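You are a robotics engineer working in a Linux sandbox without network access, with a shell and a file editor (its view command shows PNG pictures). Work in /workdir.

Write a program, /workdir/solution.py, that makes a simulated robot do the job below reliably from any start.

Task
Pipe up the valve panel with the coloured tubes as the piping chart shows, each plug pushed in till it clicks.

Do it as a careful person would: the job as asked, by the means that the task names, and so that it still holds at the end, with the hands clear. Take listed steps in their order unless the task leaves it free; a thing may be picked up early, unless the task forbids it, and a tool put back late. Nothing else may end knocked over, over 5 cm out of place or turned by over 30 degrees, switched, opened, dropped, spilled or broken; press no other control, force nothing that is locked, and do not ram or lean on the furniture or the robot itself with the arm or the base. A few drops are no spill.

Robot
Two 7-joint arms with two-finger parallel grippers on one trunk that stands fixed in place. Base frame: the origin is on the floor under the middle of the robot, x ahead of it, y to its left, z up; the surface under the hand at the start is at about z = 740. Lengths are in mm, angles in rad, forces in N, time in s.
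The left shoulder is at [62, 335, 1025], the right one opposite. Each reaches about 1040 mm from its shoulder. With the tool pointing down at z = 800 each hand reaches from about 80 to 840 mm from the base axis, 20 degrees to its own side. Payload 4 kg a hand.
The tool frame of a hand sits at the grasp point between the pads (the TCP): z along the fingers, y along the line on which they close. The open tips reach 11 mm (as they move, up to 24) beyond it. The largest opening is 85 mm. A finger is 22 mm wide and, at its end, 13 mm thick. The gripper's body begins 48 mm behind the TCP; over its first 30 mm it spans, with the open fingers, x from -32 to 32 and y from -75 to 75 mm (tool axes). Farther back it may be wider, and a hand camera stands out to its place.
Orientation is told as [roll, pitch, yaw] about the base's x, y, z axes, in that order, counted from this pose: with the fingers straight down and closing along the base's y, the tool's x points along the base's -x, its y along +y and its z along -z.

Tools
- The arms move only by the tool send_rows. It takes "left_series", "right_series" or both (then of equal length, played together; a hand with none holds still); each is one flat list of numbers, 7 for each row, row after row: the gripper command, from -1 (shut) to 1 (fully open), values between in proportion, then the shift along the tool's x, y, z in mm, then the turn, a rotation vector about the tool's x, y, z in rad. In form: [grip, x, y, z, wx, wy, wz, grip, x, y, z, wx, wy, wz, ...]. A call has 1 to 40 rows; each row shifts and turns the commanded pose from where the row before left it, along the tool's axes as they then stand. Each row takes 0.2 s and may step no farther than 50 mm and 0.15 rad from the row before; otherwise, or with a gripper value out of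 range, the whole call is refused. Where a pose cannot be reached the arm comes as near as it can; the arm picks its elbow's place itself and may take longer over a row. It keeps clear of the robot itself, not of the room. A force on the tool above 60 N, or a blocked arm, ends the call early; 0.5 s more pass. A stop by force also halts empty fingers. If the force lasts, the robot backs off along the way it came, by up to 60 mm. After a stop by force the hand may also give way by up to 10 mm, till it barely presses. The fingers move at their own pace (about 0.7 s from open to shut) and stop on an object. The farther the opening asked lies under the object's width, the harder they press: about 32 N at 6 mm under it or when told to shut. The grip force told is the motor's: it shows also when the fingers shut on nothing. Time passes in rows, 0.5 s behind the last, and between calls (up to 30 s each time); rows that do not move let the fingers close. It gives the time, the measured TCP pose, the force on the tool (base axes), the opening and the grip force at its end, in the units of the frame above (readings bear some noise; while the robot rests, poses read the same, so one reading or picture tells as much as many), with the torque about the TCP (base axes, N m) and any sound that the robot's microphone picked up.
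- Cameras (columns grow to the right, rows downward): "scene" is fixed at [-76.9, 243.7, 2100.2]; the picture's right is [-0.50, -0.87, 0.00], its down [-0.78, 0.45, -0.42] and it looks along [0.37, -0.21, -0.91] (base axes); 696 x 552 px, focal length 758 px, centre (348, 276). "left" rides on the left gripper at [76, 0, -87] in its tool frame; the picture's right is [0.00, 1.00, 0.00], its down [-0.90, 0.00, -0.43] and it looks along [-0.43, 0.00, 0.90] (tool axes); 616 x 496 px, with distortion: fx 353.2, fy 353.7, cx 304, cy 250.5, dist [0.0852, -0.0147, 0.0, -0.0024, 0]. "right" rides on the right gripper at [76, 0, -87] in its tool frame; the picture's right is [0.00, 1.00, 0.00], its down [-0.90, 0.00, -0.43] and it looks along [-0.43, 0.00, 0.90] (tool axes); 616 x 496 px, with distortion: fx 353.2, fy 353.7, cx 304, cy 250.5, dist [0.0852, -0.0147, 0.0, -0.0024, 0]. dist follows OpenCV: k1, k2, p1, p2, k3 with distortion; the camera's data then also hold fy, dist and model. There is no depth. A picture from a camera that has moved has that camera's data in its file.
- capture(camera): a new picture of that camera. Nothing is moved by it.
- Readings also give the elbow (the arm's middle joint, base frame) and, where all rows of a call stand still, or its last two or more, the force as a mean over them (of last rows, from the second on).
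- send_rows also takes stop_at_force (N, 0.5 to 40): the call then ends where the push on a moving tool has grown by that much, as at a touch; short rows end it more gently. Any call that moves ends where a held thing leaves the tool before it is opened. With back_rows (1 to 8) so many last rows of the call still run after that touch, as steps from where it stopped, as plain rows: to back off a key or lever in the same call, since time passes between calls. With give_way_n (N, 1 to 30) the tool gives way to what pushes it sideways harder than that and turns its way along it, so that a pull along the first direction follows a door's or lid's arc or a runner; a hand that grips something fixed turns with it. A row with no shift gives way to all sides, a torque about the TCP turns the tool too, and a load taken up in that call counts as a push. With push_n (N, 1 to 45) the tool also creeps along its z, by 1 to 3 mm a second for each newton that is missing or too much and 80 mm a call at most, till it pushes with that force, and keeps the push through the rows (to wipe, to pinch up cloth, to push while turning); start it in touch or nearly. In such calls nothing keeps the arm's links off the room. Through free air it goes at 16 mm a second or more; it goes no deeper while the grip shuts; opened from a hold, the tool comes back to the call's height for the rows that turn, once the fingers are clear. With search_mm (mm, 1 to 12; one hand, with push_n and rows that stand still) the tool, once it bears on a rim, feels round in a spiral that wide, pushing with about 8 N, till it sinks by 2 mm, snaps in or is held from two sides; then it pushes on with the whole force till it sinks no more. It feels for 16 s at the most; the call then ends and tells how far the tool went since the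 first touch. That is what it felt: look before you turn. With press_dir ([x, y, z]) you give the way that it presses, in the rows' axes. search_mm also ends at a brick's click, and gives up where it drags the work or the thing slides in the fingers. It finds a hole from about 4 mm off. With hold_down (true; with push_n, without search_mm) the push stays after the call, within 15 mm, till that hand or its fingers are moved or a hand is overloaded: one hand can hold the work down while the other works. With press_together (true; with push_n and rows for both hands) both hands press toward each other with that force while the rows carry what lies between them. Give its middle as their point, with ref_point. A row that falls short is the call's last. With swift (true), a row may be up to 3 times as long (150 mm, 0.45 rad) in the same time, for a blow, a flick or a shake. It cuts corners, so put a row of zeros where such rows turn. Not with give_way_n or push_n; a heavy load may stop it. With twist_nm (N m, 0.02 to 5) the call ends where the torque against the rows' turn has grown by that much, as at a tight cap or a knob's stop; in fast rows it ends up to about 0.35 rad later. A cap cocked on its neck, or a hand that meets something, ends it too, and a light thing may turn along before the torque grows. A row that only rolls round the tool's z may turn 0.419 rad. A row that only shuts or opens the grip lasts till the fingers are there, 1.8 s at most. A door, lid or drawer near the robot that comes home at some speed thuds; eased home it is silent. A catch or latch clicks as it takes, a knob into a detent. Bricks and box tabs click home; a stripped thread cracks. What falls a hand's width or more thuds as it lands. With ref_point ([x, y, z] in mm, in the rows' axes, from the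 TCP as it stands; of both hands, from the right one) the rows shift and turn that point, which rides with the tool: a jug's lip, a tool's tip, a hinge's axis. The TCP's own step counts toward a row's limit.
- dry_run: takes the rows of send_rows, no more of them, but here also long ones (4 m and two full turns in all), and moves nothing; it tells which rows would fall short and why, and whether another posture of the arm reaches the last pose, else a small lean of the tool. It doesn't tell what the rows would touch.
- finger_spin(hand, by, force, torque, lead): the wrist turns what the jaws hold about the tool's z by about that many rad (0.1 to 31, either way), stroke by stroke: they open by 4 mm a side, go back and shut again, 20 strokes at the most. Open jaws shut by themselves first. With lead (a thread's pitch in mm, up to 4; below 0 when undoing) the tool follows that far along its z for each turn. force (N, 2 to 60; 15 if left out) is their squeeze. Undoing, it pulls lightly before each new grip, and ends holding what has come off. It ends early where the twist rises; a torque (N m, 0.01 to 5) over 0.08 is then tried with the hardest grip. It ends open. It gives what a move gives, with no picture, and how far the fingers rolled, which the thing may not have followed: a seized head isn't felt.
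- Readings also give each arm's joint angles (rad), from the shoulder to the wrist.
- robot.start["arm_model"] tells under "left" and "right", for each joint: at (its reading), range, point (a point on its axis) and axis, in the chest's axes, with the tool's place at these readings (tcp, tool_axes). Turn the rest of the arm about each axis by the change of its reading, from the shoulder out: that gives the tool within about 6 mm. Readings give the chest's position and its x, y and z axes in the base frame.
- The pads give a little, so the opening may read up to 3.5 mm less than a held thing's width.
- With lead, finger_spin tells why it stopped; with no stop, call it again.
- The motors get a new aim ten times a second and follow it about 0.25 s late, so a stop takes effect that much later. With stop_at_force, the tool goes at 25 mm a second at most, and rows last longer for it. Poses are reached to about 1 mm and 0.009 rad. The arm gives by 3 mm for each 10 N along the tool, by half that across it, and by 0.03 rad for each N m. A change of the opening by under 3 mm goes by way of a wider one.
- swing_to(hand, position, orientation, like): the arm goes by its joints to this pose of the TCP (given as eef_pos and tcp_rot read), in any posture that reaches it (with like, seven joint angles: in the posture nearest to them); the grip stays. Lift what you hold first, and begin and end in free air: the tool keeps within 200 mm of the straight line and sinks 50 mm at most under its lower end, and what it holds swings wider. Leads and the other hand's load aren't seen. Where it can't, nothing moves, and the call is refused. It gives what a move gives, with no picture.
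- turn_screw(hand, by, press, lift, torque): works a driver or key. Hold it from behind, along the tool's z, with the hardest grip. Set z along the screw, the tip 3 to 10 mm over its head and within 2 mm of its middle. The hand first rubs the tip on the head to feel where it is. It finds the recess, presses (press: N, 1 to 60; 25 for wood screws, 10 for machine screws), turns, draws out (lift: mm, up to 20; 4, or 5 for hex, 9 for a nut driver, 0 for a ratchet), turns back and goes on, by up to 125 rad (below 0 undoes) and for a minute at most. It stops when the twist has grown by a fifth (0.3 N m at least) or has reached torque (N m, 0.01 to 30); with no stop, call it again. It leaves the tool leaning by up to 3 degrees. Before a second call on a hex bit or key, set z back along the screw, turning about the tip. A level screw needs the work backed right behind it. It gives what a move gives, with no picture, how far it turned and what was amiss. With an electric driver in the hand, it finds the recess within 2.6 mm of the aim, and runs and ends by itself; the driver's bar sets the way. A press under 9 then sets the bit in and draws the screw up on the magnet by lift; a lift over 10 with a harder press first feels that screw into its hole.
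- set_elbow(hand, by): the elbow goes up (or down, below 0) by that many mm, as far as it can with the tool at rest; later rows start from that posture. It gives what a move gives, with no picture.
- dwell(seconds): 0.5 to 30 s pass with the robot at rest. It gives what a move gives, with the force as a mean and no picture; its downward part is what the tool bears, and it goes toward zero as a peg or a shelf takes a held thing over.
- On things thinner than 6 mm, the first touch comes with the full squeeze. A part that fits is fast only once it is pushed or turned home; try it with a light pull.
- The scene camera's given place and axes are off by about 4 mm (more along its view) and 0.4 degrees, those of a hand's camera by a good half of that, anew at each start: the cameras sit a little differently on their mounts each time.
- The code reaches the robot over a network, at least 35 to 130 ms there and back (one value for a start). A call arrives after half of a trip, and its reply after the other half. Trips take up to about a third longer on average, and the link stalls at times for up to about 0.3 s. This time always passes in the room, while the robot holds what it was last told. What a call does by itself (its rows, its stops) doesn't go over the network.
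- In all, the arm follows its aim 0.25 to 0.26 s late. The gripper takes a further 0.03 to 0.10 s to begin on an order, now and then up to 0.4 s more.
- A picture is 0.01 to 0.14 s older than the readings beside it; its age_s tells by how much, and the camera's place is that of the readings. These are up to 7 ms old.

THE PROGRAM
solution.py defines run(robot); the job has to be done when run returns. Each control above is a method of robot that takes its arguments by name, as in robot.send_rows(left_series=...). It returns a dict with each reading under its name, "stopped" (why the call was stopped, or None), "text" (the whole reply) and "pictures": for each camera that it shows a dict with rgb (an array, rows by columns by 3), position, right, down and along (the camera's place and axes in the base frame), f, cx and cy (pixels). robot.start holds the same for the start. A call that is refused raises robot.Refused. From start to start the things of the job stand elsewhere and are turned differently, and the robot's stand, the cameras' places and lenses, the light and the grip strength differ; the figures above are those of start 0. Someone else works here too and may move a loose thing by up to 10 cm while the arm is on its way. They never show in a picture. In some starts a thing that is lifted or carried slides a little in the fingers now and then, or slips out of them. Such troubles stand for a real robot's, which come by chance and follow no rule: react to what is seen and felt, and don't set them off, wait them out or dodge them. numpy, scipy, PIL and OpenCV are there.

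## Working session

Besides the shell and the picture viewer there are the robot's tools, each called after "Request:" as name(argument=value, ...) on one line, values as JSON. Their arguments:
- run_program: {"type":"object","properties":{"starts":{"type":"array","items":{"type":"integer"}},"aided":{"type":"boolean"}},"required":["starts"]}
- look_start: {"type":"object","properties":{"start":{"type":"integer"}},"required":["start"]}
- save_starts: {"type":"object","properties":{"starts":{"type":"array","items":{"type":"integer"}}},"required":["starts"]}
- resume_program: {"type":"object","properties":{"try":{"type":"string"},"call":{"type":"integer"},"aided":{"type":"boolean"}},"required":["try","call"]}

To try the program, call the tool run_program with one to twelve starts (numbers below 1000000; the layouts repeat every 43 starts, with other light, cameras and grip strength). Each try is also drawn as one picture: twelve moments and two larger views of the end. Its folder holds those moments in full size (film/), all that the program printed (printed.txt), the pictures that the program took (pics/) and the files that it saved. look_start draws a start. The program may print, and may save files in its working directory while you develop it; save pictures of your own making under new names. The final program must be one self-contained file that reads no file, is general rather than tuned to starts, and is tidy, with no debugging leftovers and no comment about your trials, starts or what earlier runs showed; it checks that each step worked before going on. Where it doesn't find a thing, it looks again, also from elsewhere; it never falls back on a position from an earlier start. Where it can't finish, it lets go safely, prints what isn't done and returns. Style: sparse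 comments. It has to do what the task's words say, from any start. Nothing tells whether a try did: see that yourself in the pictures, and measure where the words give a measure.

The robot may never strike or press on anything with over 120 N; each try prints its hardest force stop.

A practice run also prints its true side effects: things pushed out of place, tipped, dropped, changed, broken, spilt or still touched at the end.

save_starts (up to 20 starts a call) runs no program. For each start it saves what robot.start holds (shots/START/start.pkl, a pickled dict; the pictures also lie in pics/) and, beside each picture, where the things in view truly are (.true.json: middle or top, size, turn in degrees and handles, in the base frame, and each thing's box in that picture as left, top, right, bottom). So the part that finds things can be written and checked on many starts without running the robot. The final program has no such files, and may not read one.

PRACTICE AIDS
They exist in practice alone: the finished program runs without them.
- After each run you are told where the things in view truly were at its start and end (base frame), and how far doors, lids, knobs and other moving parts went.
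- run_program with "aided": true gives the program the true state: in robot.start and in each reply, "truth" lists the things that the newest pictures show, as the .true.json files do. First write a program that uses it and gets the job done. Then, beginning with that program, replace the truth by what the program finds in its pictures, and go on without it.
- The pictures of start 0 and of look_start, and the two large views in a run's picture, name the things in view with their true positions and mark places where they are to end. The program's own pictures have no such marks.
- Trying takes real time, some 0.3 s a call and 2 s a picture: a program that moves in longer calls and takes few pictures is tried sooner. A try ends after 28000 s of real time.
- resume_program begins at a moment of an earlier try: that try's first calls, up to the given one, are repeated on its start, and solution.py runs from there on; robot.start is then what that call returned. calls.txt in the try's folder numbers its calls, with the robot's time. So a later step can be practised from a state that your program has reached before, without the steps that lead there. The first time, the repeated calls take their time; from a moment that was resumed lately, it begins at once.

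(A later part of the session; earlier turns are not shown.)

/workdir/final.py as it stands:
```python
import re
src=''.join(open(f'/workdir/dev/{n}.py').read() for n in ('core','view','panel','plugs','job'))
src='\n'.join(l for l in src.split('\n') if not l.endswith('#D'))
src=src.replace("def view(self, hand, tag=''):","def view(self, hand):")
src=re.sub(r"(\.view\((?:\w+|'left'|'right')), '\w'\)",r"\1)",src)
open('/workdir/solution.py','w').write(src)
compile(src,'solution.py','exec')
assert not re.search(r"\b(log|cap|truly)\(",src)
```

```bash
cd /workdir; sed -n 1,310p dev/job.py
```

```text
# Tool frame: the pin's direction in a slanted grip, and where the plug's middle sits.
PIN = np.array([np.sin(SLANT), 0.0, np.cos(SLANT)])
TABLE_GRIP = np.array([1.3, 0.0, 27.2])
AIR_GRIP = np.array([4.8, 0.0, 25.4])
OPEN = 24.0
# The gripper's outline as (half width, half thickness, z), with the fingers at OPEN.
GRIPPER = ((26, 11, 24), (28, 12, -5), (45, 13, -28), (53, 15, -45), (67, 15, -70), (36, 34, -60), (40, 40, -130), (50, 50, -200))
PARK = {'left': (np.array([480.0, 330.0, 1080.0]), leaning(np.radians(-80), SLANT)),
        'right': (np.array([500.0, -420.0, 1080.0]), leaning(np.radians(-20), np.radians(25)))}
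POSTURE = {'left': [-0.5, 0.4, 0, 1.8, -0.8, 1.3, -1.0], 'right': [0.3, 0.3, 0, 1.6, 0.3, 1.1, 1.9]}
CHART = [('yellow', 1), ('yellow', 0), ('blue', 3), ('blue', 2), ('red', 4), ('red', 5)]
# How much farther a hand may lean to right its plug before its camera comes too low.
ASKEW = {'left': 0.2, 'right': 0.38}
ATTEMPTS = 8


class Setback(Exception):
    pass


def holding(middle, axes, grip):
    """The tool pose at which a plug gripped at grip (tool frame) has its middle at middle."""
    return middle - axes @ grip, axes


def raised(pose, height):
    return np.r_[pose[0][:2], max(pose[0][2], TABLE_Z + height)], pose[1]


def finger_mask(pose, middle):
    """A test for rays that meet a finger of the hand at pose before they get to middle."""
    def hidden(eye, rays):
        origin, d = (eye - pose[0]) @ pose[1], rays @ pose[1] + 1e-9
        hit = np.zeros(len(rays), bool)
        for side in (-1, 1):
            a, b = (([-11.5, 6.5 * side, -60] - origin) / d, ([11.5, 22 * side, 24.5] - origin) / d)
            enter, leave = np.minimum(a, b).max(1), np.maximum(a, b).min(1)
            hit |= (enter < leave) & (enter < rays @ (middle - eye) + 3)
        return hit
    return hidden


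class Job:
    def __init__(self, robot):
        self.robot = robot
        self.arms = Arms(robot)
        self.mount = {hand: np.zeros(6) for hand in OTHER}
        self.white = {hand: np.ones(3) for hand in OTHER}
        self.grip = {}
        self.pin = {}
        self.attempted = []
        self.piped = []

    def view(self, hand, tag=''):
        return View(cap(self.arms, hand, tag, mount=self.mount[hand], white=self.white[hand], ports=getattr(self, 'ports', None), grip=dict(self.grip))['pictures'][hand], self.mount[hand], self.white[hand])  #D
        return View(self.robot.capture(camera=hand)['pictures'][hand], self.mount[hand], self.white[hand])

    def spot(self, ahead, left, height):
        """A point measured from the middle of the front row of ports, at the table."""
        middle = self.ports[0].mean(0)
        return np.r_[middle[:2], TABLE_Z + height] + ahead * heading(self.yaw) + left * heading(self.yaw + np.pi / 2)

    def located(self, points):
        """The inverse of spot: ahead, left and height of the points."""
        return ((points - self.spot(0, 0, 0)) @ rotation(UP * self.yaw)).T

    def facing(self, yaw, tilt=45):
        return leaning(self.yaw + np.radians(yaw), np.radians(tilt))

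    def holds(self, hand):
        return hand in self.grip and 10.5 < self.arms.opening(hand) < 17

    def check_grips(self):
        for hand in self.grip:
            if not self.holds(hand):
                raise Setback(f'the {hand} hand has no plug')

    def move(self, step=36.0, **paths):
        arrived = self.arms.move(step, **paths)
        self.check_grips()
        if not arrived:
            raise Setback('a move did not get there')

    def travel(self, hand, goal, ways=(), step=36.0):
        """Go to goal by the first way that is in reach, else by the joints; either way the wrist ends unflipped."""
        arms = self.arms
        for way in [*ways, []]:
            if arms.can_reach(**{hand: way + [goal]}):
                arms.move(step, **{hand: way + [goal]})
                break
        if not arms.is_at(hand, *goal) or arms.state[hand + '_joint angles'][5] < 0:
            log('SWING t%.0f' % arms.state['clock'], hand, arms.state[hand + '_joint angles'])  #D
            arms.move(step, **{hand: [raised(arms.pose(hand), 320)]})
            arms.swing(hand, *goal, POSTURE[hand])
        return arms.is_at(hand, *goal)

    def take(self, hand, grip):
        self.arms.set_gap(hand, 0)
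        self.grip[hand], self.pin[hand] = grip, PIN
        self.check_grips()

    def let_go(self, hand, back=45):
        self.grip.pop(hand, None)
        self.arms.set_gap(hand, max(OPEN, self.arms.gap[hand]))
        p, axes = self.arms.pose(hand)
        self.arms.move(18, **{hand: [(p - back * axes[:, 2], axes)]})

    def carrying(self, hand, middle, axes):
        """The pose near axes at which the hand's plug stands upright at middle."""
        return holding(middle, aligned(axes, self.pin[hand], -UP), self.grip[hand])

    def park(self, hand):
        p, axes = self.arms.pose(hand)
        outward = np.array([0, np.copysign(150, PARK[hand][0][1]), 0])
        ways = [[raised((p, axes), 290)], [raised((p, axes), 180), raised((p + outward, axes), 200), raised((p + outward, axes), 290)]]
        return self.travel(hand, PARK[hand], ways)

    def unfold(self):
        arms = self.arms
        arms.gap = dict.fromkeys(OTHER, OPEN)
        arms.move(**{hand: [raised(arms.pose(hand), 360)] for hand in OTHER})
        for hand in ('right', 'left'):
            p, axes = PARK[hand]
            if not any(arms.swing(hand, p + shift, axes, POSTURE[hand]) for shift in ([0, 0, 0], [50, 0, 50], [-40, 0, 80])):
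                raise Setback(f'the {hand} arm cannot get into its working posture')

    def survey(self):
        arms, views = self.arms, {hand: [] for hand in OTHER}

        def look(hand, p, axes):
            if arms.move(**{hand: [(p, axes)]}):
                arms.rest()
                views[hand].append(self.view(hand, 's'))

        rough = None
        for x, y, yaw, tilt in ((560, 50, -90, 0), (510, 0, -180, -20), (510, 130, -180, -20), (510, -130, -180, -20), (600, 0, -180, -20)):
            look('left', np.array([x, y, 1080.0]), leaning(*np.radians([yaw, tilt])))
            rough = find_panel(views['left']) if len(views['left']) > 1 else None
            if rough is not None:
                break
        if rough is None:
            raise Setback('the valve panel is not in sight')
        self.ports, self.yaw = port_grid(*rough), rough[2]
        look('left', self.spot(10, 20, 130), self.facing(-270, -35))
        look('left', self.spot(-10, 60, 170), self.facing(-180, -25))
        look('left', self.spot(30, 110, 150), self.facing(-80, 30))
        self.park('left')
        look('right', self.spot(20, -30, 200), self.facing(-90, -15))
        look('right', self.spot(-10, -30, 130), self.facing(-170, -35))
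        look('right', self.spot(20, 0, 230), self.facing(-10, 0))
        look('right', self.spot(-20, 0, 115), self.facing(-10, 35))
        self.park('right')
        panel, self.mount = fit_panel(views, rough)
        self.ports, self.yaw = port_grid(*panel), panel[2]
        self.white = {hand: white_of(views[hand], self.ports) for hand in OTHER}
        log('panel', panel, self.mount['left'] * [1, 1, 1, 57, 57, 57], self.mount['right'] * [1, 1, 1, 57, 57, 57], [len(v) for v in views.values()])  #D

    def meets_panel(self, pose, narrower=0.0):
        hull = np.array([[s * thick, t * (wide - narrower), z] for wide, thick, z in GRIPPER for s in (-1, 1) for t in (-1, 1)])
        ahead, left, height = self.located(pose[0] + hull @ pose[1].T)
        piped = left < (2.5 - min(self.piped, default=99)) * PORT_PITCH + 45
        plate = (abs(left) < 185) & (ahead > -42) & (height < 12)
        block = (abs(left) < 174) & (ahead > -33) & (height < 49)
        return np.any(plate | block | (piped & (ahead > -14) & (height < 125)))

    def scan_table(self, sideways):
        views = []
        for left in sideways:
            if self.travel('left', (self.spot(-160, left, 350), self.facing(-180, 0)), [[raised(self.arms.pose('left'), 250)]]):
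                self.arms.rest()
                views.append(self.view('left', 't'))
        if not views:
            raise Setback('the table cannot be viewed')
        x, y, _ = self.spot(0, 0, 0)
        return TableMap(views, x - 350, x + 150, y - 450, y + 450)

    def slant_pose(self, middle, yaw):
        return holding(np.r_[middle[:2], LYING_Z], leaning(yaw + np.pi, -SLANT), TABLE_GRIP)

    def slant_cost(self, table, middle, yaw):
        """How badly the fingers would land beside a lying plug."""
        if self.meets_panel(self.slant_pose(middle, yaw)):
            return np.inf
        across = np.arange(10.5, 26, 1.5)
        return (table.cover('anything', middle, yaw, np.arange(-17, -4, 1.5), across)
                + 2 * table.cover('plugs', middle, yaw, np.arange(-25, 5, 2), across))

    def tried(self, point):
        return sum(np.linalg.norm(point - p) < 15 for p in self.attempted)

    def look_closely(self, pose, point, yaw):
        """Hover short of a pose on the table and map what lies around point; None if the pose is out of reach."""
        p, axes = pose
        above = p + 70 * UP - 45 * heading(yaw)
        path = [(above + 100 * UP, axes), (above, axes)]
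        if not self.arms.can_reach(left=path + [pose]):
            return None
        self.attempted.append(point)
        self.move(left=path)
        self.arms.rest()
        return TableMap([self.view('left', 'p')], point[0] - 70, point[0] + 70, point[1] - 70, point[1] + 70)

    def descend(self, pose):
        """Bring the left hand's fingertips down until they touch the table."""
        p, axes = pose
        self.move(left=[(p + 40 * UP, axes), (p + 14 * UP, axes)])
        for _ in range(3):
            self.arms.nudge('left', (p[2] - 4 - self.arms.pose('left')[0][2]) * UP, rows=6, stop_at_force=2.5)
            height = self.arms.pose('left')[0][2] - p[2]
            log('touch', height)  #D
            if height < 3:
                break
        if height > 7:
            raise Setback('the fingers came down on something')
        self.arms.nudge('left', UP)

    def pick_plug(self, colour, middle, yaw):
        """Grip a lying plug at a slant, leaning back over its tube; False if it is out of reach."""
        self.arms.gap['left'] = OPEN
        table = self.look_closely(self.slant_pose(middle, yaw), middle, yaw)
        if table is None:
            return False
        near = [(m, y) for m, y, _ in table.plugs(colour) if np.linalg.norm(m - middle) < 20 and abs(wrap(y - yaw)) < 0.5]
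        if not near:
            raise Setback('the plug is no longer where it lay')
        middle, yaw = min(near, key=lambda plug: np.linalg.norm(plug[0] - middle))
        sight = PlugSight(table.views[0], colour, middle, heading(yaw), 5)
        middle, axis, _ = fit_plug([sight], lambda x: (middle + [x[0], x[1], 0], heading(yaw + x[2])), np.array([2, 2, 0.05]))
        yaw = np.arctan2(axis[1], axis[0])
        log('close', middle, np.degrees(yaw), np.array(sight.match(middle, axis)), 'cost', self.slant_cost(table, middle, yaw), truly(self.arms, middle))  #D
        if self.meets_panel(self.slant_pose(middle, yaw), 3):
            raise Setback('the plug lies too near the panel')
        self.descend(self.slant_pose(middle, yaw))
        self.take('left', TABLE_GRIP)
        # Straight up at first, so that any tube lying across this one slides off.
        p, axes = self.arms.pose('left')
        self.move(14, left=[(p + 60 * UP, axes), (p + 170 * UP - 45 * axis, axes)])
        return True

    def pinches(self, table, colour):
        """Places to pinch a lying tube, best first, each as (point, yaw toward the near plug, tool pose)."""
        plugs = table.plugs(colour)
        options = []
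        for point, yaw in table.strands(colour):
            behind = [(np.linalg.norm(m - point), pin) for m, pin, _ in plugs if (m - point) @ heading(pin) > 0.9 * np.linalg.norm(m - point)]
            distance, toward = min(behind, default=(130, np.copysign(np.pi / 2, point[1])))
            yaw += np.pi * (np.cos(yaw - toward) < 0)
            cost = (table.cover('anything', point, yaw, np.arange(-16, 10, 2), np.arange(5, 22, 1.5))
                    + abs(min(distance, 130) - 40) / 1500 + 0.03 * self.tried(point))
            for tilt, roll in ((0.5, 0), (0.25, 0), (0.25, 0.2), (0.1, 0.35)):
                axes = rotation(heading(yaw) * -roll * np.sign(np.sin(yaw - self.yaw))) @ leaning(yaw + np.pi, -tilt)
                pose = holding(np.r_[point[:2], TABLE_Z + 0.5 + 7 * roll], axes, [-11, 0, 23.5])
                if not self.meets_panel(pose, 5):
                    options.append((cost + roll / 10, point, yaw, pose))
                    break
        return [option[1:] for option in sorted(options, key=lambda option: option[0])]

    def clear_shift(self, table, point, yaw):
        """The shift that takes the plug ahead of point to a free place."""
        def cost(shift):
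            middle = point + 40 * heading(yaw) + shift
            ahead, left, _ = self.located(middle)
            return (min(self.slant_cost(table, middle + 12 * heading(self.yaw), yaw), 1) + min(self.slant_cost(table, middle, yaw), 1)
                    + table.cover('anything', middle, yaw, np.arange(-45, 26, 3), np.arange(0, 30, 2))
                    + np.linalg.norm(shift) / 2000 + (max(0, -230 - ahead) + max(0, abs(left) - 220)) / 200)

        return min((a * heading(yaw) + b * heading(yaw + np.pi / 2) for a in range(-20, 81, 20) for b in range(-120, 121, 10)), key=cost)

    def drag_clear(self, colour, table, point, yaw, pose):
        """Pinch a tube behind a hemmed-in plug and set that end down in the open; False if it is out of reach."""
        arms = self.arms
        arms.gap['left'] = 14
        close = self.look_closely(pose, point, yaw)
        if close is None:
            return False
        near = [option for option in self.pinches(close, colour) if np.linalg.norm(option[0] - point) < 12 and np.cos(option[1] - yaw) > 0.85]
        if not near:
            raise Setback('the tube is no longer where it lay')
        point, yaw, pose = near[0]
        shift = self.clear_shift(table, point, yaw)
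        self.descend(pose)
        arms.set_gap('left', 0)
        log('pinch', point, arms.opening('left'), 'shift', shift)  #D
        p, axes = arms.pose('left')
        arms.move(12, left=[(p + 25 * UP + 0.1 * shift, axes), (p + 25 * UP + shift, axes), (p + 4 * UP + shift, axes)])
        arms.set_gap('left', 14)
        p, axes = arms.pose('left')
        self.move(25, left=[(p + 50 * UP, axes), (p + 170 * UP - 45 * heading(yaw), axes)])
        return True

    def make_room(self, colour, table):
        options = self.pinches(table, colour)
        while options:
            if self.drag_clear(colour, table, *options[0]):
                return True
            options = [option for option in options if np.linalg.norm(option[0] - options[0][0]) > 20]
        return False

    def pick(self, colour):
        """Lift a tube of this colour by one of its plugs with the left hand."""
        sideways = [0]
        for limit in (0.05, 0.12, 0.15, 0.2, 0.4):
            table = self.scan_table(sideways)
            plugs = [(self.slant_cost(table, m, yaw) + 0.03 * self.tried(m), m, yaw) for m, yaw, _ in table.plugs(colour)]
            plugs.sort(key=lambda plug: plug[0] + 0.03 * table.burden(colour, *plug[1:]) - 0.005 * np.sin(plug[2]))
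            log('plugs', *[[round(float(c), 2), round(float(table.burden(colour, m, yaw)), 1), *np.r_[m[:2], np.degrees(yaw)].round().astype(int).tolist()] for c, m, yaw in plugs])  #D
            if any(self.pick_plug(colour, m, yaw) for cost, m, yaw in plugs if cost < limit):
                return
```

```bash
cd /workdir; sed -n 311,610p dev/job.py; cat dev/inject.py
```

```text
            if len(sideways) > 1 and limit < 0.4:
                self.make_room(colour, table)
            sideways = [130, -130]
        raise Setback(f'no {colour} tube can be picked up')

    def find_hanging(self, colour, views, around, span):
        """The middle and axis of the plug that hangs near around, or None."""
        volume = around + np.mgrid[-span[0]:span[0]:3, -span[0]:span[0]:3, -span[1]:span[1]:3].reshape(3, -1).T
        volume = volume[(volume[:, 2] > TABLE_Z + 30) & (self.located(volume)[0] < -25)]
        score = 1
        for view in views:
            size = 4 * view.focal[0] / np.linalg.norm(around - view.eye)
            score = score * view.sample(ndimage.gaussian_filter(view.likeness(colour), size), volume)
        blob = volume[score.argmax()]
        sights = [PlugSight(view, colour, blob - 3.5 * UP, -UP, 16) for view in views]
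        guesses = [-UP] + [unit(0.7 * heading(angle) - UP) for angle in np.arange(8) * np.pi / 4]
        lean = min(guesses, key=lambda a: sum(np.sum(sight.misfit(blob + 3.5 * a, a, 1.5) ** 2) for sight in sights))
        middle, axis, _ = fit_plug(sights, lambda x: (blob + 3.5 * lean + x[:3], unit(lean + [x[3], x[4], 0])), np.array([5, 5, 5, 0.2, 0.2]))
        body, pin = np.array([sight.match(middle, axis) for sight in sights]).T
        log('hanging', middle, 'tilt', round(np.degrees(np.arccos(-axis[2]))), body, pin, truly(self.arms, middle))  #D
        unblocked = all(sight.paint.sum() < 0.5 * len(sight.paint) for sight in sights)
        return (middle, axis) if unblocked and body.min() > 0.55 and (pin.max() > 0.3 or body.min() > 0.7) else None

    def settled_plug(self, colour, around, span):
        """Wait until the hanging plug has stopped swinging; its middle, its axis and the views of it."""
        last, misses = None, 0
        for _ in range(16):
            self.arms.rest(0.5 if last is None else 1.1)
            self.check_grips()
            views = [self.view(hand, 'h') for hand in OTHER]
            plug = self.find_hanging(colour, views, around, span)
            misses += plug is None
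            if misses > 4:
                break
            if plug and last and np.linalg.norm(plug[0] - last[0]) < 2 and plug[1] @ last[1] > np.cos(0.15):
                return (*plug, views)
            last = plug
        raise Setback('no plug hangs still under the hand')

    def hand_over(self, colour, giver, attempt):
        """The giver lets the tube's free end hang, and the other hand takes that plug in the air."""
        arms, taker = self.arms, OTHER[giver]
        yaw = {'left': -80 - 10 * (attempt % 2), 'right': (0, -15, 10)[attempt % 3]}
        place = np.maximum(self.spot(-110, 60, 105), [410, 50, 0]) + [0, 25 * (attempt % 2), 0]
        ahead = {hand: heading(self.yaw + np.radians(yaw[hand])) for hand in OTHER}
        tilt, overhang = (33, 50) if giver == 'left' else (20, 35)
        over = holding(place + 195 * UP - overhang * ahead[giver], self.facing(yaw[giver], tilt), self.grip[giver])
        p, axes = arms.pose(giver)
        top = raised((self.spot(-150, 0.4 * (p - self.spot(0, 0, 0))[1], 0), axes), 330)[0]
        turn = max(lean_of(axes, giver)[0], -np.pi)
        if not self.travel(giver, over, [[(top, leaning(turn, lean))] for lean in (0, -0.3, 0.3) if p[2] < TABLE_Z + 280], 22):
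            raise Setback('the tube cannot be held out')
        self.check_grips()
        axes = self.facing(yaw[taker])
        arms.gap[taker] = 44
        self.move(**{taker: [holding(place - 90 * ahead[taker] + 55 * UP - 15 * axes[:, 1], axes, AIR_GRIP)]})
        arms.rest(1)
        middle = (self.find_hanging(colour, [self.view(hand, 'h') for hand in OTHER], place, (70, 70))
                  or self.settled_plug(colour, place, (100, 100)))[0]
        if np.linalg.norm(middle - place) > 35:
            self.move(8, **{giver: [(over[0] + place - middle, over[1])]})
            middle = self.settled_plug(colour, place, (50, 50))[0]
        # A view from aside and one from the front together show which way the plug leans.
        self.move(**{taker: [holding(middle - 50 * ahead[taker] + 48 * UP - 60 * axes[:, 1], axes, AIR_GRIP)]})
        middle, axis, views = self.settled_plug(colour, middle, (45, 20))
        self.move(**{taker: [holding(middle - 50 * ahead[taker] + 15 * UP, axes, AIR_GRIP)]})
        arms.rest()
        middle, axis = (self.find_hanging(colour, views + [self.view(taker, 'f')], middle, (12, 12))
                        or self.settled_plug(colour, middle, (40, 20))[:2])
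        for share in (1, 0.6, 0.3) if axis[2] > -np.cos(0.12) else ():
            tilted = aligned(axes, PIN, unit(share * axis - (1 - share) * UP))
            if arms.can_reach(**{taker: self.grasp_path(middle, tilted)}):
                axes = tilted
                break
        self.move(15, **{taker: self.grasp_path(middle, axes)})
        self.take(taker, AIR_GRIP)

    def grasp_path(self, middle, axes):
        across = axes @ [np.cos(SLANT), 0, -np.sin(SLANT)]
        return [holding(middle + distance * across, axes, AIR_GRIP) for distance in (40, 0)]

    def lay_down(self, hand):
        """Lay the hand's tube on the table in front of the panel."""
        side = 1 if hand == 'left' else -1
        axes = self.facing(-90 * side if hand == 'left' else -60, 10)
        start, end = (np.maximum(self.spot(-130, left * side, height), [400, -400, 0]) for left, height in ((-60, 270), (130, 60)))
        if self.travel(hand, (start, axes), step=20):
            self.arms.move(20, **{hand: [(end, axes)]})
        self.let_go(hand)
        self.park(hand)

    def port_yaw(self, hand, port):
        if hand == 'left':
            return -80
        return np.clip(np.degrees(np.arctan2(port[1] + 335, port[0] - 62)) - 45, -20, 0)

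    def watch_pose(self, hand, port):
        """Where a hand's camera sees the other hand's pin over this port from the side."""
        yaw, side = (-75, -25) if hand == 'left' else (self.port_yaw(hand, port), 40)
        axes = self.facing(yaw)
        return holding(port + 105 * UP - 138 * heading(self.yaw + np.radians(yaw)) + side * axes[:, 1], axes, AIR_GRIP)

    def centred(self, view, port):
        """Shift the view so that the port's ring, or failing that its neighbours, appear where they should."""
        for ports in ([port], self.ports.reshape(12, 3)[np.linalg.norm(self.ports.reshape(12, 3) - port, axis=1) < 120]):
            shifts = [ring - p for p in ports for ring in [find_ring(view, p)] if ring is not None]
            if shifts:
                self.shifts.append(np.median(shifts, 0)[:2].round(1).tolist() + [len(ports)])  #D
                view.eye = view.eye - np.median(shifts, 0)
                break
        return view

    def gauge(self, hand, colour, port, before):
        """Measure the plug in the hand against the port's ring with both cameras."""
        self.arms.rest()
        self.check_grips()
        p, axes = self.arms.pose(hand)
        grip, pin = self.grip[hand], self.pin[hand]
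        self.shifts = []  #D
        views = [self.centred(self.view(camera, 'g'), port) for camera in (hand, OTHER[hand])]
        middle, axis = p + axes @ grip, axes @ pin
        hidden = finger_mask((p, axes), middle)
        sights = [PlugSight(views[0], colour, middle, axis, 10, hidden, weights=(0.3, 0.3)),
                  PlugSight(views[1], colour, middle, axis, 10, hidden, before, weights=(1, 2))]

        def place(x):
            return middle + x[:3], axes @ rotation([0, x[3], 0]) @ pin

        found, lean, misfit = fit_plug(sights, lambda x: place(np.r_[x, 0]), np.full(3, 1.7))
        turned = min((fit_plug(sights, place, np.array([1.7, 1.7, 1.7, 0.15]), [0, 0, 0, turn]) for turn in (-0.3, 0.3)), key=lambda fit: fit[2])
        free = np.arctan2(*(turned[1] @ axes)[::2]) - SLANT  #D
        if turned[2] < 0.8 * misfit:
            found, lean, _ = turned
        self.grip[hand], self.pin[hand] = (found - p) @ axes, lean @ axes
        log('gauge tip', found + PIN_TIP * lean - port, 'grip', self.grip[hand], 'turn', round(np.degrees(free)), self.shifts, np.array([s.match(found, lean) for s in sights]).ravel(), truly(self.arms, found))  #D
        if not -0.65 < np.arctan2(*self.pin[hand][::2]) - SLANT < ASKEW[hand]:
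            self.fumbled = hand
            raise Setback('the plug sits askew in the hand')
        return np.linalg.norm((found + PIN_TIP * lean - port)[:2]) + 25 * np.linalg.norm(axis - lean)

    def depth(self, hand, port):
        p, axes = self.arms.pose(hand)
        return port[2] + PIN_TIP - (p + axes @ self.grip[hand])[2]

    def press(self, hand, port):
        """Push down step by step, yielding sideways, until the plug clicks or will go no farther."""
        arms = self.arms
        snaps = arms.heard('snap')
        clicked = False
        for _ in range(16):
            force = arms.force(hand)
            log('   tip', [0, 0, -round(float(self.depth(hand, port)), 1)])  #D
            if clicked or force[2] > 19 or (force[2] > 9 and self.depth(hand, port) < 4):
                break
            arms.nudge(hand, np.r_[0.5 * force[:2], -2.5], rest=3)
            self.check_grips()
            clicked = arms.heard('snap') > snaps
        if clicked:
            arms.nudge(hand, np.r_[0.5 * force[:2], -2.0], rest=3)
        log('INSERT', hand, ['snap'] if clicked else [])  #D
        arms.nudge(hand, 0.7 * arms.force(hand), rest=2)
        return clicked

    def insert(self, hand, colour, port, before):
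        arms = self.arms
        axes = self.facing(self.port_yaw(hand, port))
        ahead = heading(lean_of(axes, hand)[0])
        for probe in (0, 0, 3, -3, 6, -6):
            self.move(20, **{hand: [self.carrying(hand, port + (PIN_TIP + 13) * UP, axes)]})
            for _ in range(3):
                error = self.gauge(hand, colour, port, before)
                self.move(**{hand: [self.carrying(hand, port + (PIN_TIP + 9) * UP, axes)]})
                if error < 2:
                    break
            arms.nudge(hand, probe * ahead - 9 * UP, rows=3, rest=3)
            for regrip in range(3):
                if self.press(hand, port):
                    return self.let_go(hand)
                if regrip == 2 or self.depth(hand, port) < 5 or self.gauge(hand, colour, port, before) > 4 or self.depth(hand, port) < 6:
                    break
                # The fingertips have met the block before the click: grip higher.
                arms.set_gap(hand, 22)
                arms.nudge(hand, 4 * UP, rest=1)
                self.take(hand, self.grip[hand] + 4 * PIN)
            arms.nudge(hand, 25 * UP, rows=5)
            self.check_grips()
        self.fumbled = hand
        raise Setback('the plug does not click in')

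    def bring(self, front, rear):
        """With a plug in each hand, bring the left one over the rear port and the right one to watch."""
        left, right = self.facing(-80), self.facing(self.port_yaw('right', front))
        p, axes = self.arms.pose('right')
        high = np.r_[(p + axes @ self.grip['right'])[:2], TABLE_Z + 230]
        watch = self.watch_pose('right', rear)
        self.move(25, left=[self.carrying('left', high + rear - front, left)],
                  right=[self.carrying('right', high - 25 * heading(self.yaw), right)])
        self.move(25, left=[self.carrying('left', rear + 184 * UP, left)], right=[raised(watch, 250)])
        self.move(25, left=[self.carrying('left', rear + 80 * UP, left)], right=[watch])

    def unplug(self, port):
        pose = holding(port + 7.5 * UP, self.facing(-80), TABLE_GRIP)
        outside = pose[0] - 50 * pose[1][:, 2], pose[1]
        self.arms.gap['left'] = 30
        self.move(left=[raised(outside, 290), outside])
        self.move(12, left=[pose])
        self.seated = False
        self.take('left', TABLE_GRIP)
        pops = self.arms.heard('pop')
        self.arms.nudge('left', 30 * UP, rows=8)
        self.seated = not self.holds('left') and self.arms.heard('pop') == pops
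        self.check_grips()
        self.move(20, left=[raised(self.arms.pose('left'), 330)])

    def regroup(self, front, give_up):
        """After a setback: free the hands that have no good hold and get everything up into clear air."""
        arms = self.arms
        if self.seated and self.holds('right') and (self.fumbled or give_up):
            arms.move(20, right=[raised(arms.pose('right'), 125)])
            arms.move(20, right=[self.carrying('right', front - 70 * heading(self.yaw) - 10 * UP, arms.pose('right')[1])])
            self.let_go('right')
        if all(map(self.holds, OTHER)):
            arms.move(25, **{hand: [raised(arms.pose(hand), 300)] for hand in OTHER})
            self.let_go(self.fumbled or 'right', 70)
        self.fumbled = None
        empty = [hand for hand in OTHER if not self.holds(hand)]
        for hand in empty:
            self.let_go(hand)
        for hand in empty:
            self.park(hand)
        for hand in filter(self.holds, OTHER):
            arms.move(20, **{hand: [raised(arms.pose(hand), 130 if self.seated else 320)]})
            if give_up:
                self.lay_down(hand)

    def plug_rear(self, colour, front, rear, attempt):
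        if not self.grip:
            self.pick(colour)
        if 'right' not in self.grip:
            self.hand_over(colour, 'left', attempt)
        if 'left' not in self.grip:
            self.hand_over(colour, 'right', attempt)
        self.bring(front, rear)
        self.arms.rest()
        self.insert('left', colour, rear, self.view('right', 'b'))
        self.seated = True
        p, axes = self.arms.pose('left')
        self.move(25, left=[(p - 60 * axes[:, 2], axes)])

    def plug_front(self, colour, front):
        self.move(25, right=[self.carrying('right', front + 90 * UP, self.facing(self.port_yaw('right', front)))])
        self.move(25, left=[self.watch_pose('left', front)])
        self.arms.rest()
        self.insert('right', colour, front, self.view('left', 'b'))
        p, axes = self.arms.pose('right')
        self.arms.move(right=[(p - 70 * axes[:, 2], axes)])
        self.view('right', 'd')  #D
        self.park('right')

    def connect(self, colour, front, rear):
        self.seated, self.fumbled, self.attempted = False, None, []
        for attempt in range(ATTEMPTS):
            try:
                if self.seated and 'right' not in self.grip:
                    self.unplug(rear)
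                if not self.seated:
                    self.plug_rear(colour, front, rear, attempt)
                self.plug_front(colour, front)
                return True
            except (Setback, self.robot.Refused) as setback:
                log('SETBACK t%.0f' % self.arms.state['clock'], setback, [self.arms.opening(h) for h in OTHER])  #D
                cap(self.arms, 'scene', 'x')  #D
                print(f'{colour} tube, attempt {attempt + 1}: {setback}')
                self.regroup(front, attempt % 4 == 3)
        return False


def run(robot):
    job = Job(robot)
    try:
        job.unfold()
        job.survey()
        for column in sorted(range(6), key=lambda k: -CHART[k][1]):
            colour, rear = CHART[column]
            log('=== TUBE', column + 1, colour, 't%.0f' % job.arms.state['clock'])  #D
            if job.connect(colour, job.ports[0, column], job.ports[1, rear]):
                job.piped.append(column)
        job.park('left')
        job.arms.move(right=[(job.spot(-90, 0, 220), job.facing(0, 20))])  #D
        job.view('right', 'e')  #D
    except (Setback, robot.Refused) as setback:
        print(f'stopped: {setback}')
        for hand in list(job.grip):
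            job.lay_down(hand)
    missing = [str(column + 1) for column in range(6) if column not in job.piped]
    print(f'not done: the tubes of ports {", ".join(missing)}' if missing else 'all six tubes have clicked in at both ends')

import sys as _sys
# (tubes piped so far, caller, nth move of that caller): hands that lose their plug after that move
FAULTS = {(0, 'bring', 1): ['left'], (1, 'plug_front', 1): ['right'], (2, 'hand_over', 1): ['left'],
          (3, 'bring', 3): ['left'], (4, 'plug_front', 2): ['right'], (5, 'hand_over', 2): ['left']}
_seen = {}
_move = Job.move
def _faulty(self, step=36.0, **paths):
    _move(self, step, **paths)
    key = len(self.piped), _sys._getframe(1).f_code.co_name
    _seen[key] = _seen.get(key, 0) + 1
    for hand in FAULTS.get(key + (_seen[key],), []):
        log('SOUND INJECT', hand, key)
        self.arms.set_gap(hand, 30); self.arms.set_gap(hand, 0)
    self.check_grips()
Job.move = _faulty
```

```bash
cd /workdir; for f in hb.py hb2.py off.py ev.sh lf.sh show.py hs.py xs.py ed.py; do echo "== $f"; cat $f; done
```

```text
== hb.py
from off import *
def hcases(runs):
    out=[]
    for run in runs:
        fs=sorted(glob.glob(f'/workdir/runs/{run}/c*.pkl')); C=colours(run); last=None
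        for i,f in enumerate(fs[:-1]):
            if not(f.endswith('left_h.pkl') and fs[i+1].endswith('right_h.pkl')): continue
            a,b=load(f),load(fs[i+1])
            if 'left' not in a['grip']: continue
            col=C[os.path.basename(f)[:-4]][0]; lp=np.array(a['state']['left_eef_pos'])
            def hang(r):
                T=[t for t in r['truth'] if t['name']==col+' plug' and 800<t['centre'][2]<lp[2]-100 and np.linalg.norm((t['centre']-lp)[:2])<200]
                return T[0] if T else None
            ta,tb=hang(a),hang(b)
            if not ta or not tb or np.linalg.norm(np.subtract(ta['centre'],tb['centre']))>1.5: continue
            key=(tuple(np.round(np.array(a['state']['right_eef_pos'])/5)),tuple(np.round(np.array(ta['centre'])/8)))
            if key==last: continue
            last=key
            out.append(dict(run=run,n=os.path.basename(f)[:4],colour=col,T=ta,ports=a['ports'],state=a['state'],pack=[(r['pictures'][h],r['mount'],r['white']) for r,h in((a,'left'),(b,'right'))]))
    return out
if __name__=='__main__':
    D=hcases(['021_start15','021_start16','021_start17','020_start5','020_start14'])
    if 1: D=[d for d in D if not(d['run']=='021_start15' and d['n']>'c045' and d['T']['tilt']<15)]
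    print(len(D),sorted(d['T']['tilt'] for d in D))
    pickle.dump(D,open('/tmp/hang.pkl','wb'))
== hb2.py
from off import *
D=pickle.load(open('/tmp/hang.pkl','rb'))
def jb(d):
    J=Job(Fake(d['state'])); J.ports=d['ports']; v=J.ports[1,0]-J.ports[0,0]; J.yaw=np.arctan2(v[1],v[0]); J.arms.truth=[d['T']]; return J
if __name__=='__main__':
    rec=[]; S.log=lambda *a: rec.append(a)
    ok=0
    for d in D:
        J=jb(d); c=np.array(d['T']['centre']); r=J.find_hanging(d['colour'],[View(*x) for x in d['pack']],c+[8,-8,-5],(50,40))
        a=rec[-1]; e=np.linalg.norm(a[1]-c); good=e<4.5 and abs(a[3]-d['T']['tilt'])<10
        if r is None or not good: print(d['run'][-2:],d['n'],d['colour'],'true',d['T']['tilt'],'est',a[3],'err %.0f'%e,np.round(a[4],2),np.round(a[5],2),'REJ' if r is None else 'ACC')
        else: ok+=1
    print(ok,len(D))
== off.py
import pickle,glob,sys,os,numpy as np
os.chdir('/tmp'); sys.path.insert(0,'/workdir')
import solution as S
from solution import *
S.log=lambda *a: print(*[np.round(x, 2).tolist() if isinstance(x, (np.ndarray, float)) else x for x in a])
class Fake:
    def __init__(s,st): s.start=st
def load(f): return pickle.load(open(f,'rb'))
def job_from(files):
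    rs=[load(f) for f in files]
    J=Job(Fake(rs[0]['state'])); J.ports=rs[0]['ports']
    d=J.ports[1,0]-J.ports[0,0]; J.yaw=np.arctan2(d[1],d[0]); J.grip=rs[0]['grip']; J.pin={h:PIN for h in J.grip}
    J.arms.truth=[t for r in rs for t in r.get('truth',[])]
    def view(hand,tag=''):
        r=next(r for r in rs if hand in r['pictures']); return View(r['pictures'][hand],r['mount'],r['white'])
    J.view=view; J.arms.rest=lambda *a: None
    return J,rs
def pics(run,tag): return sorted(glob.glob(f'/workdir/runs/{run}/c*_{tag}.pkl'))
def colours(run):
    out={};c=None
    for l in open(f'/workdir/runs/{run}/log.txt'):
        if l.startswith('=== TUBE'): c=(l.split()[3],int(l.split()[2]))
        if l.startswith('pic'): out[l.split()[1]]=c
    return out
import cv2
def crop(view,middle,axis,half=32,size=300,extra=None):
    c=view.project(middle); px=np.linalg.norm(middle-view.eye)/view.focal[0]; k=size/(2*half/px)
    M=np.array([[k,0,size/2-k*c[0]],[0,k,size/2-k*c[1]]])
    im=cv2.warpAffine(np.clip(view.rgb,0,255).astype(np.uint8)[...,::-1],M,(size,size),flags=cv2.INTER_CUBIC)
    s=PlugSight(view,'red',middle,axis,1)
    g=np.mgrid[0:size,0:size].reshape(2,-1).T[:,::-1]; s.rays=view.rays((g-M[:,2])/k); s.pixel=0.01
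    for m in s.outline(middle,axis,0):
        cs,_=cv2.findContours((m.reshape(size,size)>0.5).astype(np.uint8),cv2.RETR_LIST,cv2.CHAIN_APPROX_NONE); cv2.drawContours(im,cs,-1,(0,255,0),1)
    for p in extra if extra is not None else []:
        q=view.project(p)*k+M[:,2]; cv2.drawMarker(im,tuple(q.astype(int)),(255,0,255),0,10,1)
    return im
from mont import mont
== ev.sh
# short events
for r in "$@"; do echo "## $r"; grep -E '^(===|SETBACK|STOP|SOUND|NOREACH|INSERT [a-z]* \[\]|pinch|SWING)' /workdir/runs/$r/log.txt | cut -c1-${W:-130} | sed 's/=== TUBE/T/' | awk '/^T /{printf "%s%s", (o?"":"| "), $0 " | "; o=1; next} {if(o)print ""; o=0; print}'; echo; done
== lf.sh
grep -v '^pic' /workdir/runs/$1/log.txt | sed 's/ q \[[^]]*\] ez [0-9]*//' | awk -v a=$2 -v b=$3 '/^  t[0-9]/{t=substr($1,2)+0} t>=a&&t<=b' | cut -c1-${4:-170}
== show.py
import pickle,sys,glob,cv2
from mont import mont
d=sys.argv[1]; ims=[]
for a in sys.argv[4:]:
    fs=sorted(glob.glob(f'runs/{d}/c{int(a):03d}_*.pkl' if a.isdigit() else f'runs/{d}/c*_{a}.pkl'))
    for f in fs:
        im=list(pickle.load(open(f,'rb'))['pictures'].values())[0]['rgb'][...,::-1].copy()
        cv2.putText(im,f.split('/')[-1][:-4],(4,16),0,.55,(0,255,255),1); ims.append(im)
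mont(ims,int(sys.argv[2]),'v/a.png',float(sys.argv[3]))
== hs.py
import pickle,glob,sys,cv2,re
from mont import mont
ims=[]
for run in sys.argv[1:]:
    L=open(f'runs/{run}/log.txt').read().split('\n'); last=None; tilt=''
    seen=set(); tube=''
    for l in L:
        if l.startswith('==='): tube=l.split()[2]
        if l.startswith('pic') and l.endswith(('_h',)): pair=(globals().get('pair',[])+[l.split()[1]])[-2:]
        if l.startswith('hanging'): tilt=l.split()[-1]
        if l.startswith('SETBACK') and ('hangs' in l or 'askew' in l or 'no plug [0.2, 12' in l) and (tube,'hangs' in l) not in seen:
            seen.add((tube,'hangs' in l))
            for n in pair:
                im=list(pickle.load(open(f'runs/{run}/{n}.pkl','rb'))['pictures'].values())[0]['rgb'][...,::-1].copy()
                cv2.putText(im,f'{run[-2:]} T{tube} {n} tilt {tilt}',(4,20),0,.7,(0,255,255),2); ims.append(im)
mont(ims,4,'v/a.png',0.62)
== xs.py
import pickle,glob,sys,cv2
from mont import mont
run,a,b=sys.argv[1],int(sys.argv[2]),int(sys.argv[3]); ims=[]
for f in sorted(glob.glob(f'runs/{run}/c*_x.pkl'))[a:b]:
    im=list(pickle.load(open(f,'rb'))['pictures'].values())[0]['rgb'][...,::-1].copy()
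    cv2.putText(im,f.split('/')[-1][:-4],(4,16),0,.55,(0,255,255),1); ims.append(im)
mont(ims,int(sys.argv[4]),'v/a.png',float(sys.argv[5]))
== ed.py
class Ed:
    def __init__(s,p): s.p='/workdir/dev/'+p; s.s=open(s.p).read()
    def rep(s,a,b,all=False):
        assert a in s.s,a
        s.s=s.s.replace(a,b) if all else s.s.replace(a,b,1)
    def between(s,a,b,new):
        i=s.s.index(a); j=s.s.index(b,i) if b else len(s.s); s.s=s.s[:i]+new+s.s[j:]
    def __enter__(s): return s
    def __exit__(s,t,*a):
        if t is None: open(s.p,'w').write(s.s)
```

```bash
cd /workdir; cp -r dev dev_021; python3 final.py; wc -l solution.py
```

```text
1022 solution.py
```

Request:
run_program(starts=[18,19])

```text
start 18: the program ran to its end; ended at 881 s after 765 calls; force stops 0; side effects: none; picture: runs/022_start18/film.png
truly, at the start (base frame, mm): yellow tube middle [237.0, -95.0, 743.0]; yellow plug middle [237.0, 48.0, 746.0], turned -108.0 degrees; yellow plug middle [236.0, -239.0, 746.0], turned -121.0 degrees; yellow tube middle [304.0, 31.0, 743.0]; yellow plug middle [301.0, 174.0, 746.0], turned -107.0 degrees; yellow plug middle [307.0, -112.0, 746.0], turned -120.0 degrees; blue tube middle [327.0, -37.0, 743.0]; blue plug middle [328.0, 107.0, 746.0], turned -130.0 degrees; blue plug middle [325.0, -180.0, 746.0], turned -68.0 degrees; blue tube middle [364.0, 79.0, 743.0]; blue plug middle [384.0, 221.0, 746.0], turned -137.0 degrees; blue plug middle [344.0, -63.0, 746.0], turned -75.0 degrees; red tube middle [393.0, -47.0, 743.0]; red plug middle [404.0, 96.0, 746.0], turned -107.0 degrees; red plug middle [381.0, -190.0, 746.0], turned -126.0 degrees; red tube middle [422.0, 83.0, 743.0]
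truly, at the end (base frame, mm): yellow tube middle [572.0, 52.0, 836.0]; yellow plug middle [598.0, 111.0, 793.0], turned -81.0 degrees; yellow plug middle [505.0, 56.0, 793.0], turned -93.0 degrees; yellow tube middle [552.0, 50.0, 820.0]; yellow plug middle [506.0, 112.0, 793.0], turned 91.0 degrees; yellow plug middle [598.0, 55.0, 793.0], turned 100.0 degrees; blue tube middle [562.0, -61.0, 845.0]; blue plug middle [505.0, -56.0, 793.0], turned 77.0 degrees; blue plug middle [597.0, -1.0, 793.0], turned 69.0 degrees; blue tube middle [549.0, -62.0, 820.0]; blue plug middle [597.0, -57.0, 793.0], turned -81.0 degrees; blue plug middle [505.0, 0.0, 793.0], turned -98.0 degrees; red tube middle [559.0, -150.0, 826.0]; red plug middle [597.0, -113.0, 793.0], turned -79.0 degrees; red plug middle [504.0, -112.0, 793.0], turned -108.0 degrees; red tube middle [558.0, -206.0, 826.0]
yellow tube, attempt 1: the left hand has no plug
all six tubes have clicked in at both ends

start 19: the program ran to its end; ended at 921 s after 807 calls; force stops 0; side effects: none; picture: runs/022_start19/film.png
truly, at the start (base frame, mm): yellow tube middle [296.0, -22.0, 743.0]; yellow plug middle [297.0, 121.0, 746.0], turned -108.0 degrees; yellow plug middle [295.0, -166.0, 746.0], turned -121.0 degrees; yellow tube middle [348.0, -24.0, 743.0]; yellow plug middle [350.0, 119.0, 746.0], turned -108.0 degrees; yellow plug middle [347.0, -168.0, 746.0], turned -121.0 degrees; blue tube middle [377.0, -109.0, 743.0]; blue plug middle [359.0, 33.0, 746.0], turned -122.0 degrees; blue plug middle [395.0, -251.0, 746.0], turned -60.0 degrees; blue tube middle [495.0, 69.0, 743.0]; blue plug middle [490.0, 212.0, 746.0], turned -127.0 degrees; blue plug middle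 [500.0, -74.0, 746.0], turned -65.0 degrees; red tube middle [469.0, -77.0, 743.0]; red plug middle [446.0, 65.0, 746.0], turned 79.0 degrees; red plug middle [497.0, -218.0, 746.0], turned 125.0 degrees; red tube middle [478.0, -155.0, 745.0]
truly, at the end (base frame, mm): yellow tube middle [628.0, -23.0, 832.0]; yellow plug middle [652.0, 39.0, 793.0], turned -78.0 degrees; yellow plug middle [561.0, -20.0, 793.0], turned -102.0 degrees; yellow tube middle [606.0, -23.0, 819.0]; yellow plug middle [654.0, -17.0, 793.0], turned -78.0 degrees; yellow plug middle [560.0, 36.0, 793.0], turned -98.0 degrees; blue tube middle [609.0, -137.0, 824.0]; blue plug middle [563.0, -76.0, 793.0], turned 73.0 degrees; blue plug middle [657.0, -129.0, 793.0], turned 103.0 degrees; blue tube middle [630.0, -135.0, 832.0]; blue plug middle [656.0, -73.0, 793.0], turned -78.0 degrees; blue plug middle [565.0, -132.0, 793.0], turned -109.0 degrees; red tube middle [624.0, -280.0, 826.0]; red plug middle [661.0, -241.0, 793.0], turned -77.0 degrees; red plug middle [569.0, -244.0, 793.0], turned -109.0 degrees; red tube middle [622.0, -225.0, 829.0]
red tube, attempt 1: a move did not get there
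red tube, attempt 2: a move did not get there
blue tube, attempt 1: the left hand has no plug
all six tubes have clicked in at both ends
```

View /workdir/runs/022_start19/film.png

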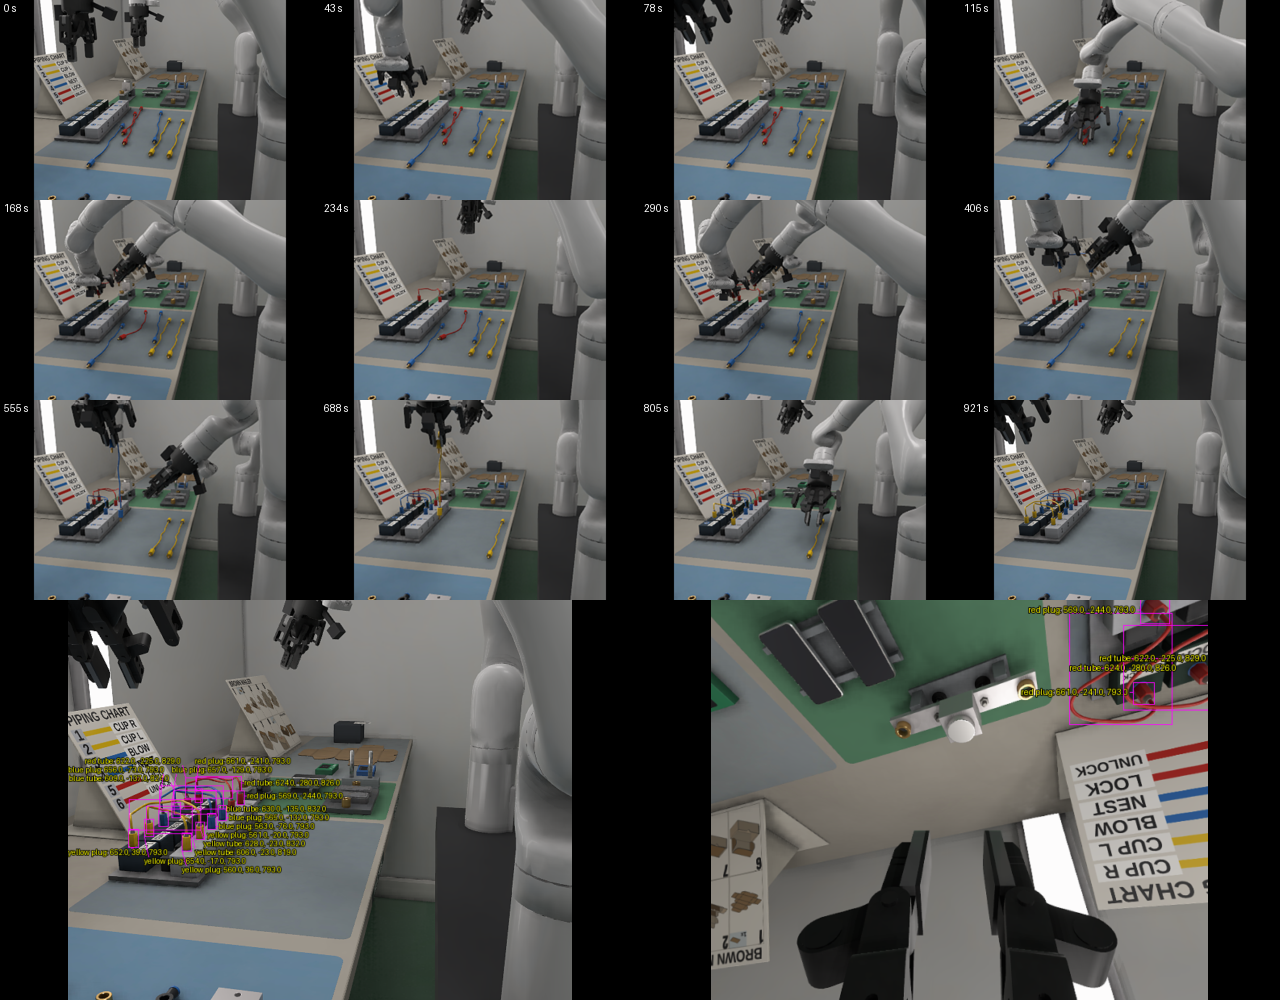

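```bash
cd /workdir; ls runs/022_start19 | head; head -c 1500 runs/022_start19/calls.txt; wc runs/022_start19/calls.txt
```

```text
calls.txt
film
film.png
pics
printed.txt
solution.py
1 0.1 s dry_run
2 2.1 s send_rows
3 5.3 s swing_to
4 16.7 s swing_to
5 16.8 s dry_run
6 20.0 s send_rows
7 21.1 s dwell
8 21.2 s capture
9 21.3 s dry_run
10 25.3 s send_rows
11 26.6 s dwell
12 26.6 s capture
13 28.1 s dry_run
14 32.0 s send_rows
15 33.1 s dwell
16 33.2 s capture
17 33.3 s dry_run
18 37.3 s send_rows
19 38.4 s dwell
20 38.5 s capture
21 38.6 s dry_run
22 43.2 s send_rows
23 44.3 s dwell
24 44.3 s capture
25 44.4 s dry_run
26 44.5 s dry_run
27 48.8 s send_rows
28 48.9 s dry_run
29 52.7 s send_rows
30 53.8 s dwell
31 53.9 s capture
32 54.0 s dry_run
33 57.8 s send_rows
34 59.1 s dwell
35 59.2 s capture
36 59.3 s dry_run
37 65.3 s send_rows
38 66.4 s dwell
39 66.5 s capture
40 66.6 s dry_run
41 69.2 s send_rows
42 70.3 s dwell
43 70.4 s capture
44 70.5 s dry_run
45 70.6 s dry_run
46 74.8 s send_rows
47 77.6 s dry_run
48 77.7 s dry_run
49 82.2 s send_rows
50 83.3 s dwell
51 83.4 s capture
52 84.4 s dry_run
53 84.5 s dry_run
54 85.3 s send_rows
55 85.4 s dry_run
56 87.4 s send_rows
57 88.2 s send_rows
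58 88.3 s dry_run
59 90.3 s send_rows
60 90.3 s dry_run
61 90.4 s dry_run
62 95.0 s send_rows
63 95.1 s dry_run
64 95.2 s dry_run
65 97.0 s send_rows
66 97.1 s dry_run
67 97.2 s dry_run
68 101.8 s send_rows
69 102.9 s dwell
70 103.0 s capture
71 103.9 s dry_run
72 104.0 s dry_run
73 109.0 s send_rows
74 110.0 s dwell
75 110.2 s capture
76 110.3 s dry_run
77 112.3 s send_rows
78 114.5 s send_rows
79 115.3 s send_rows
80 116.3 s send_rows
81 116.3 s dry_run
82 117.1 s s  805  3220 16438 runs/022_start19/calls.txt
```

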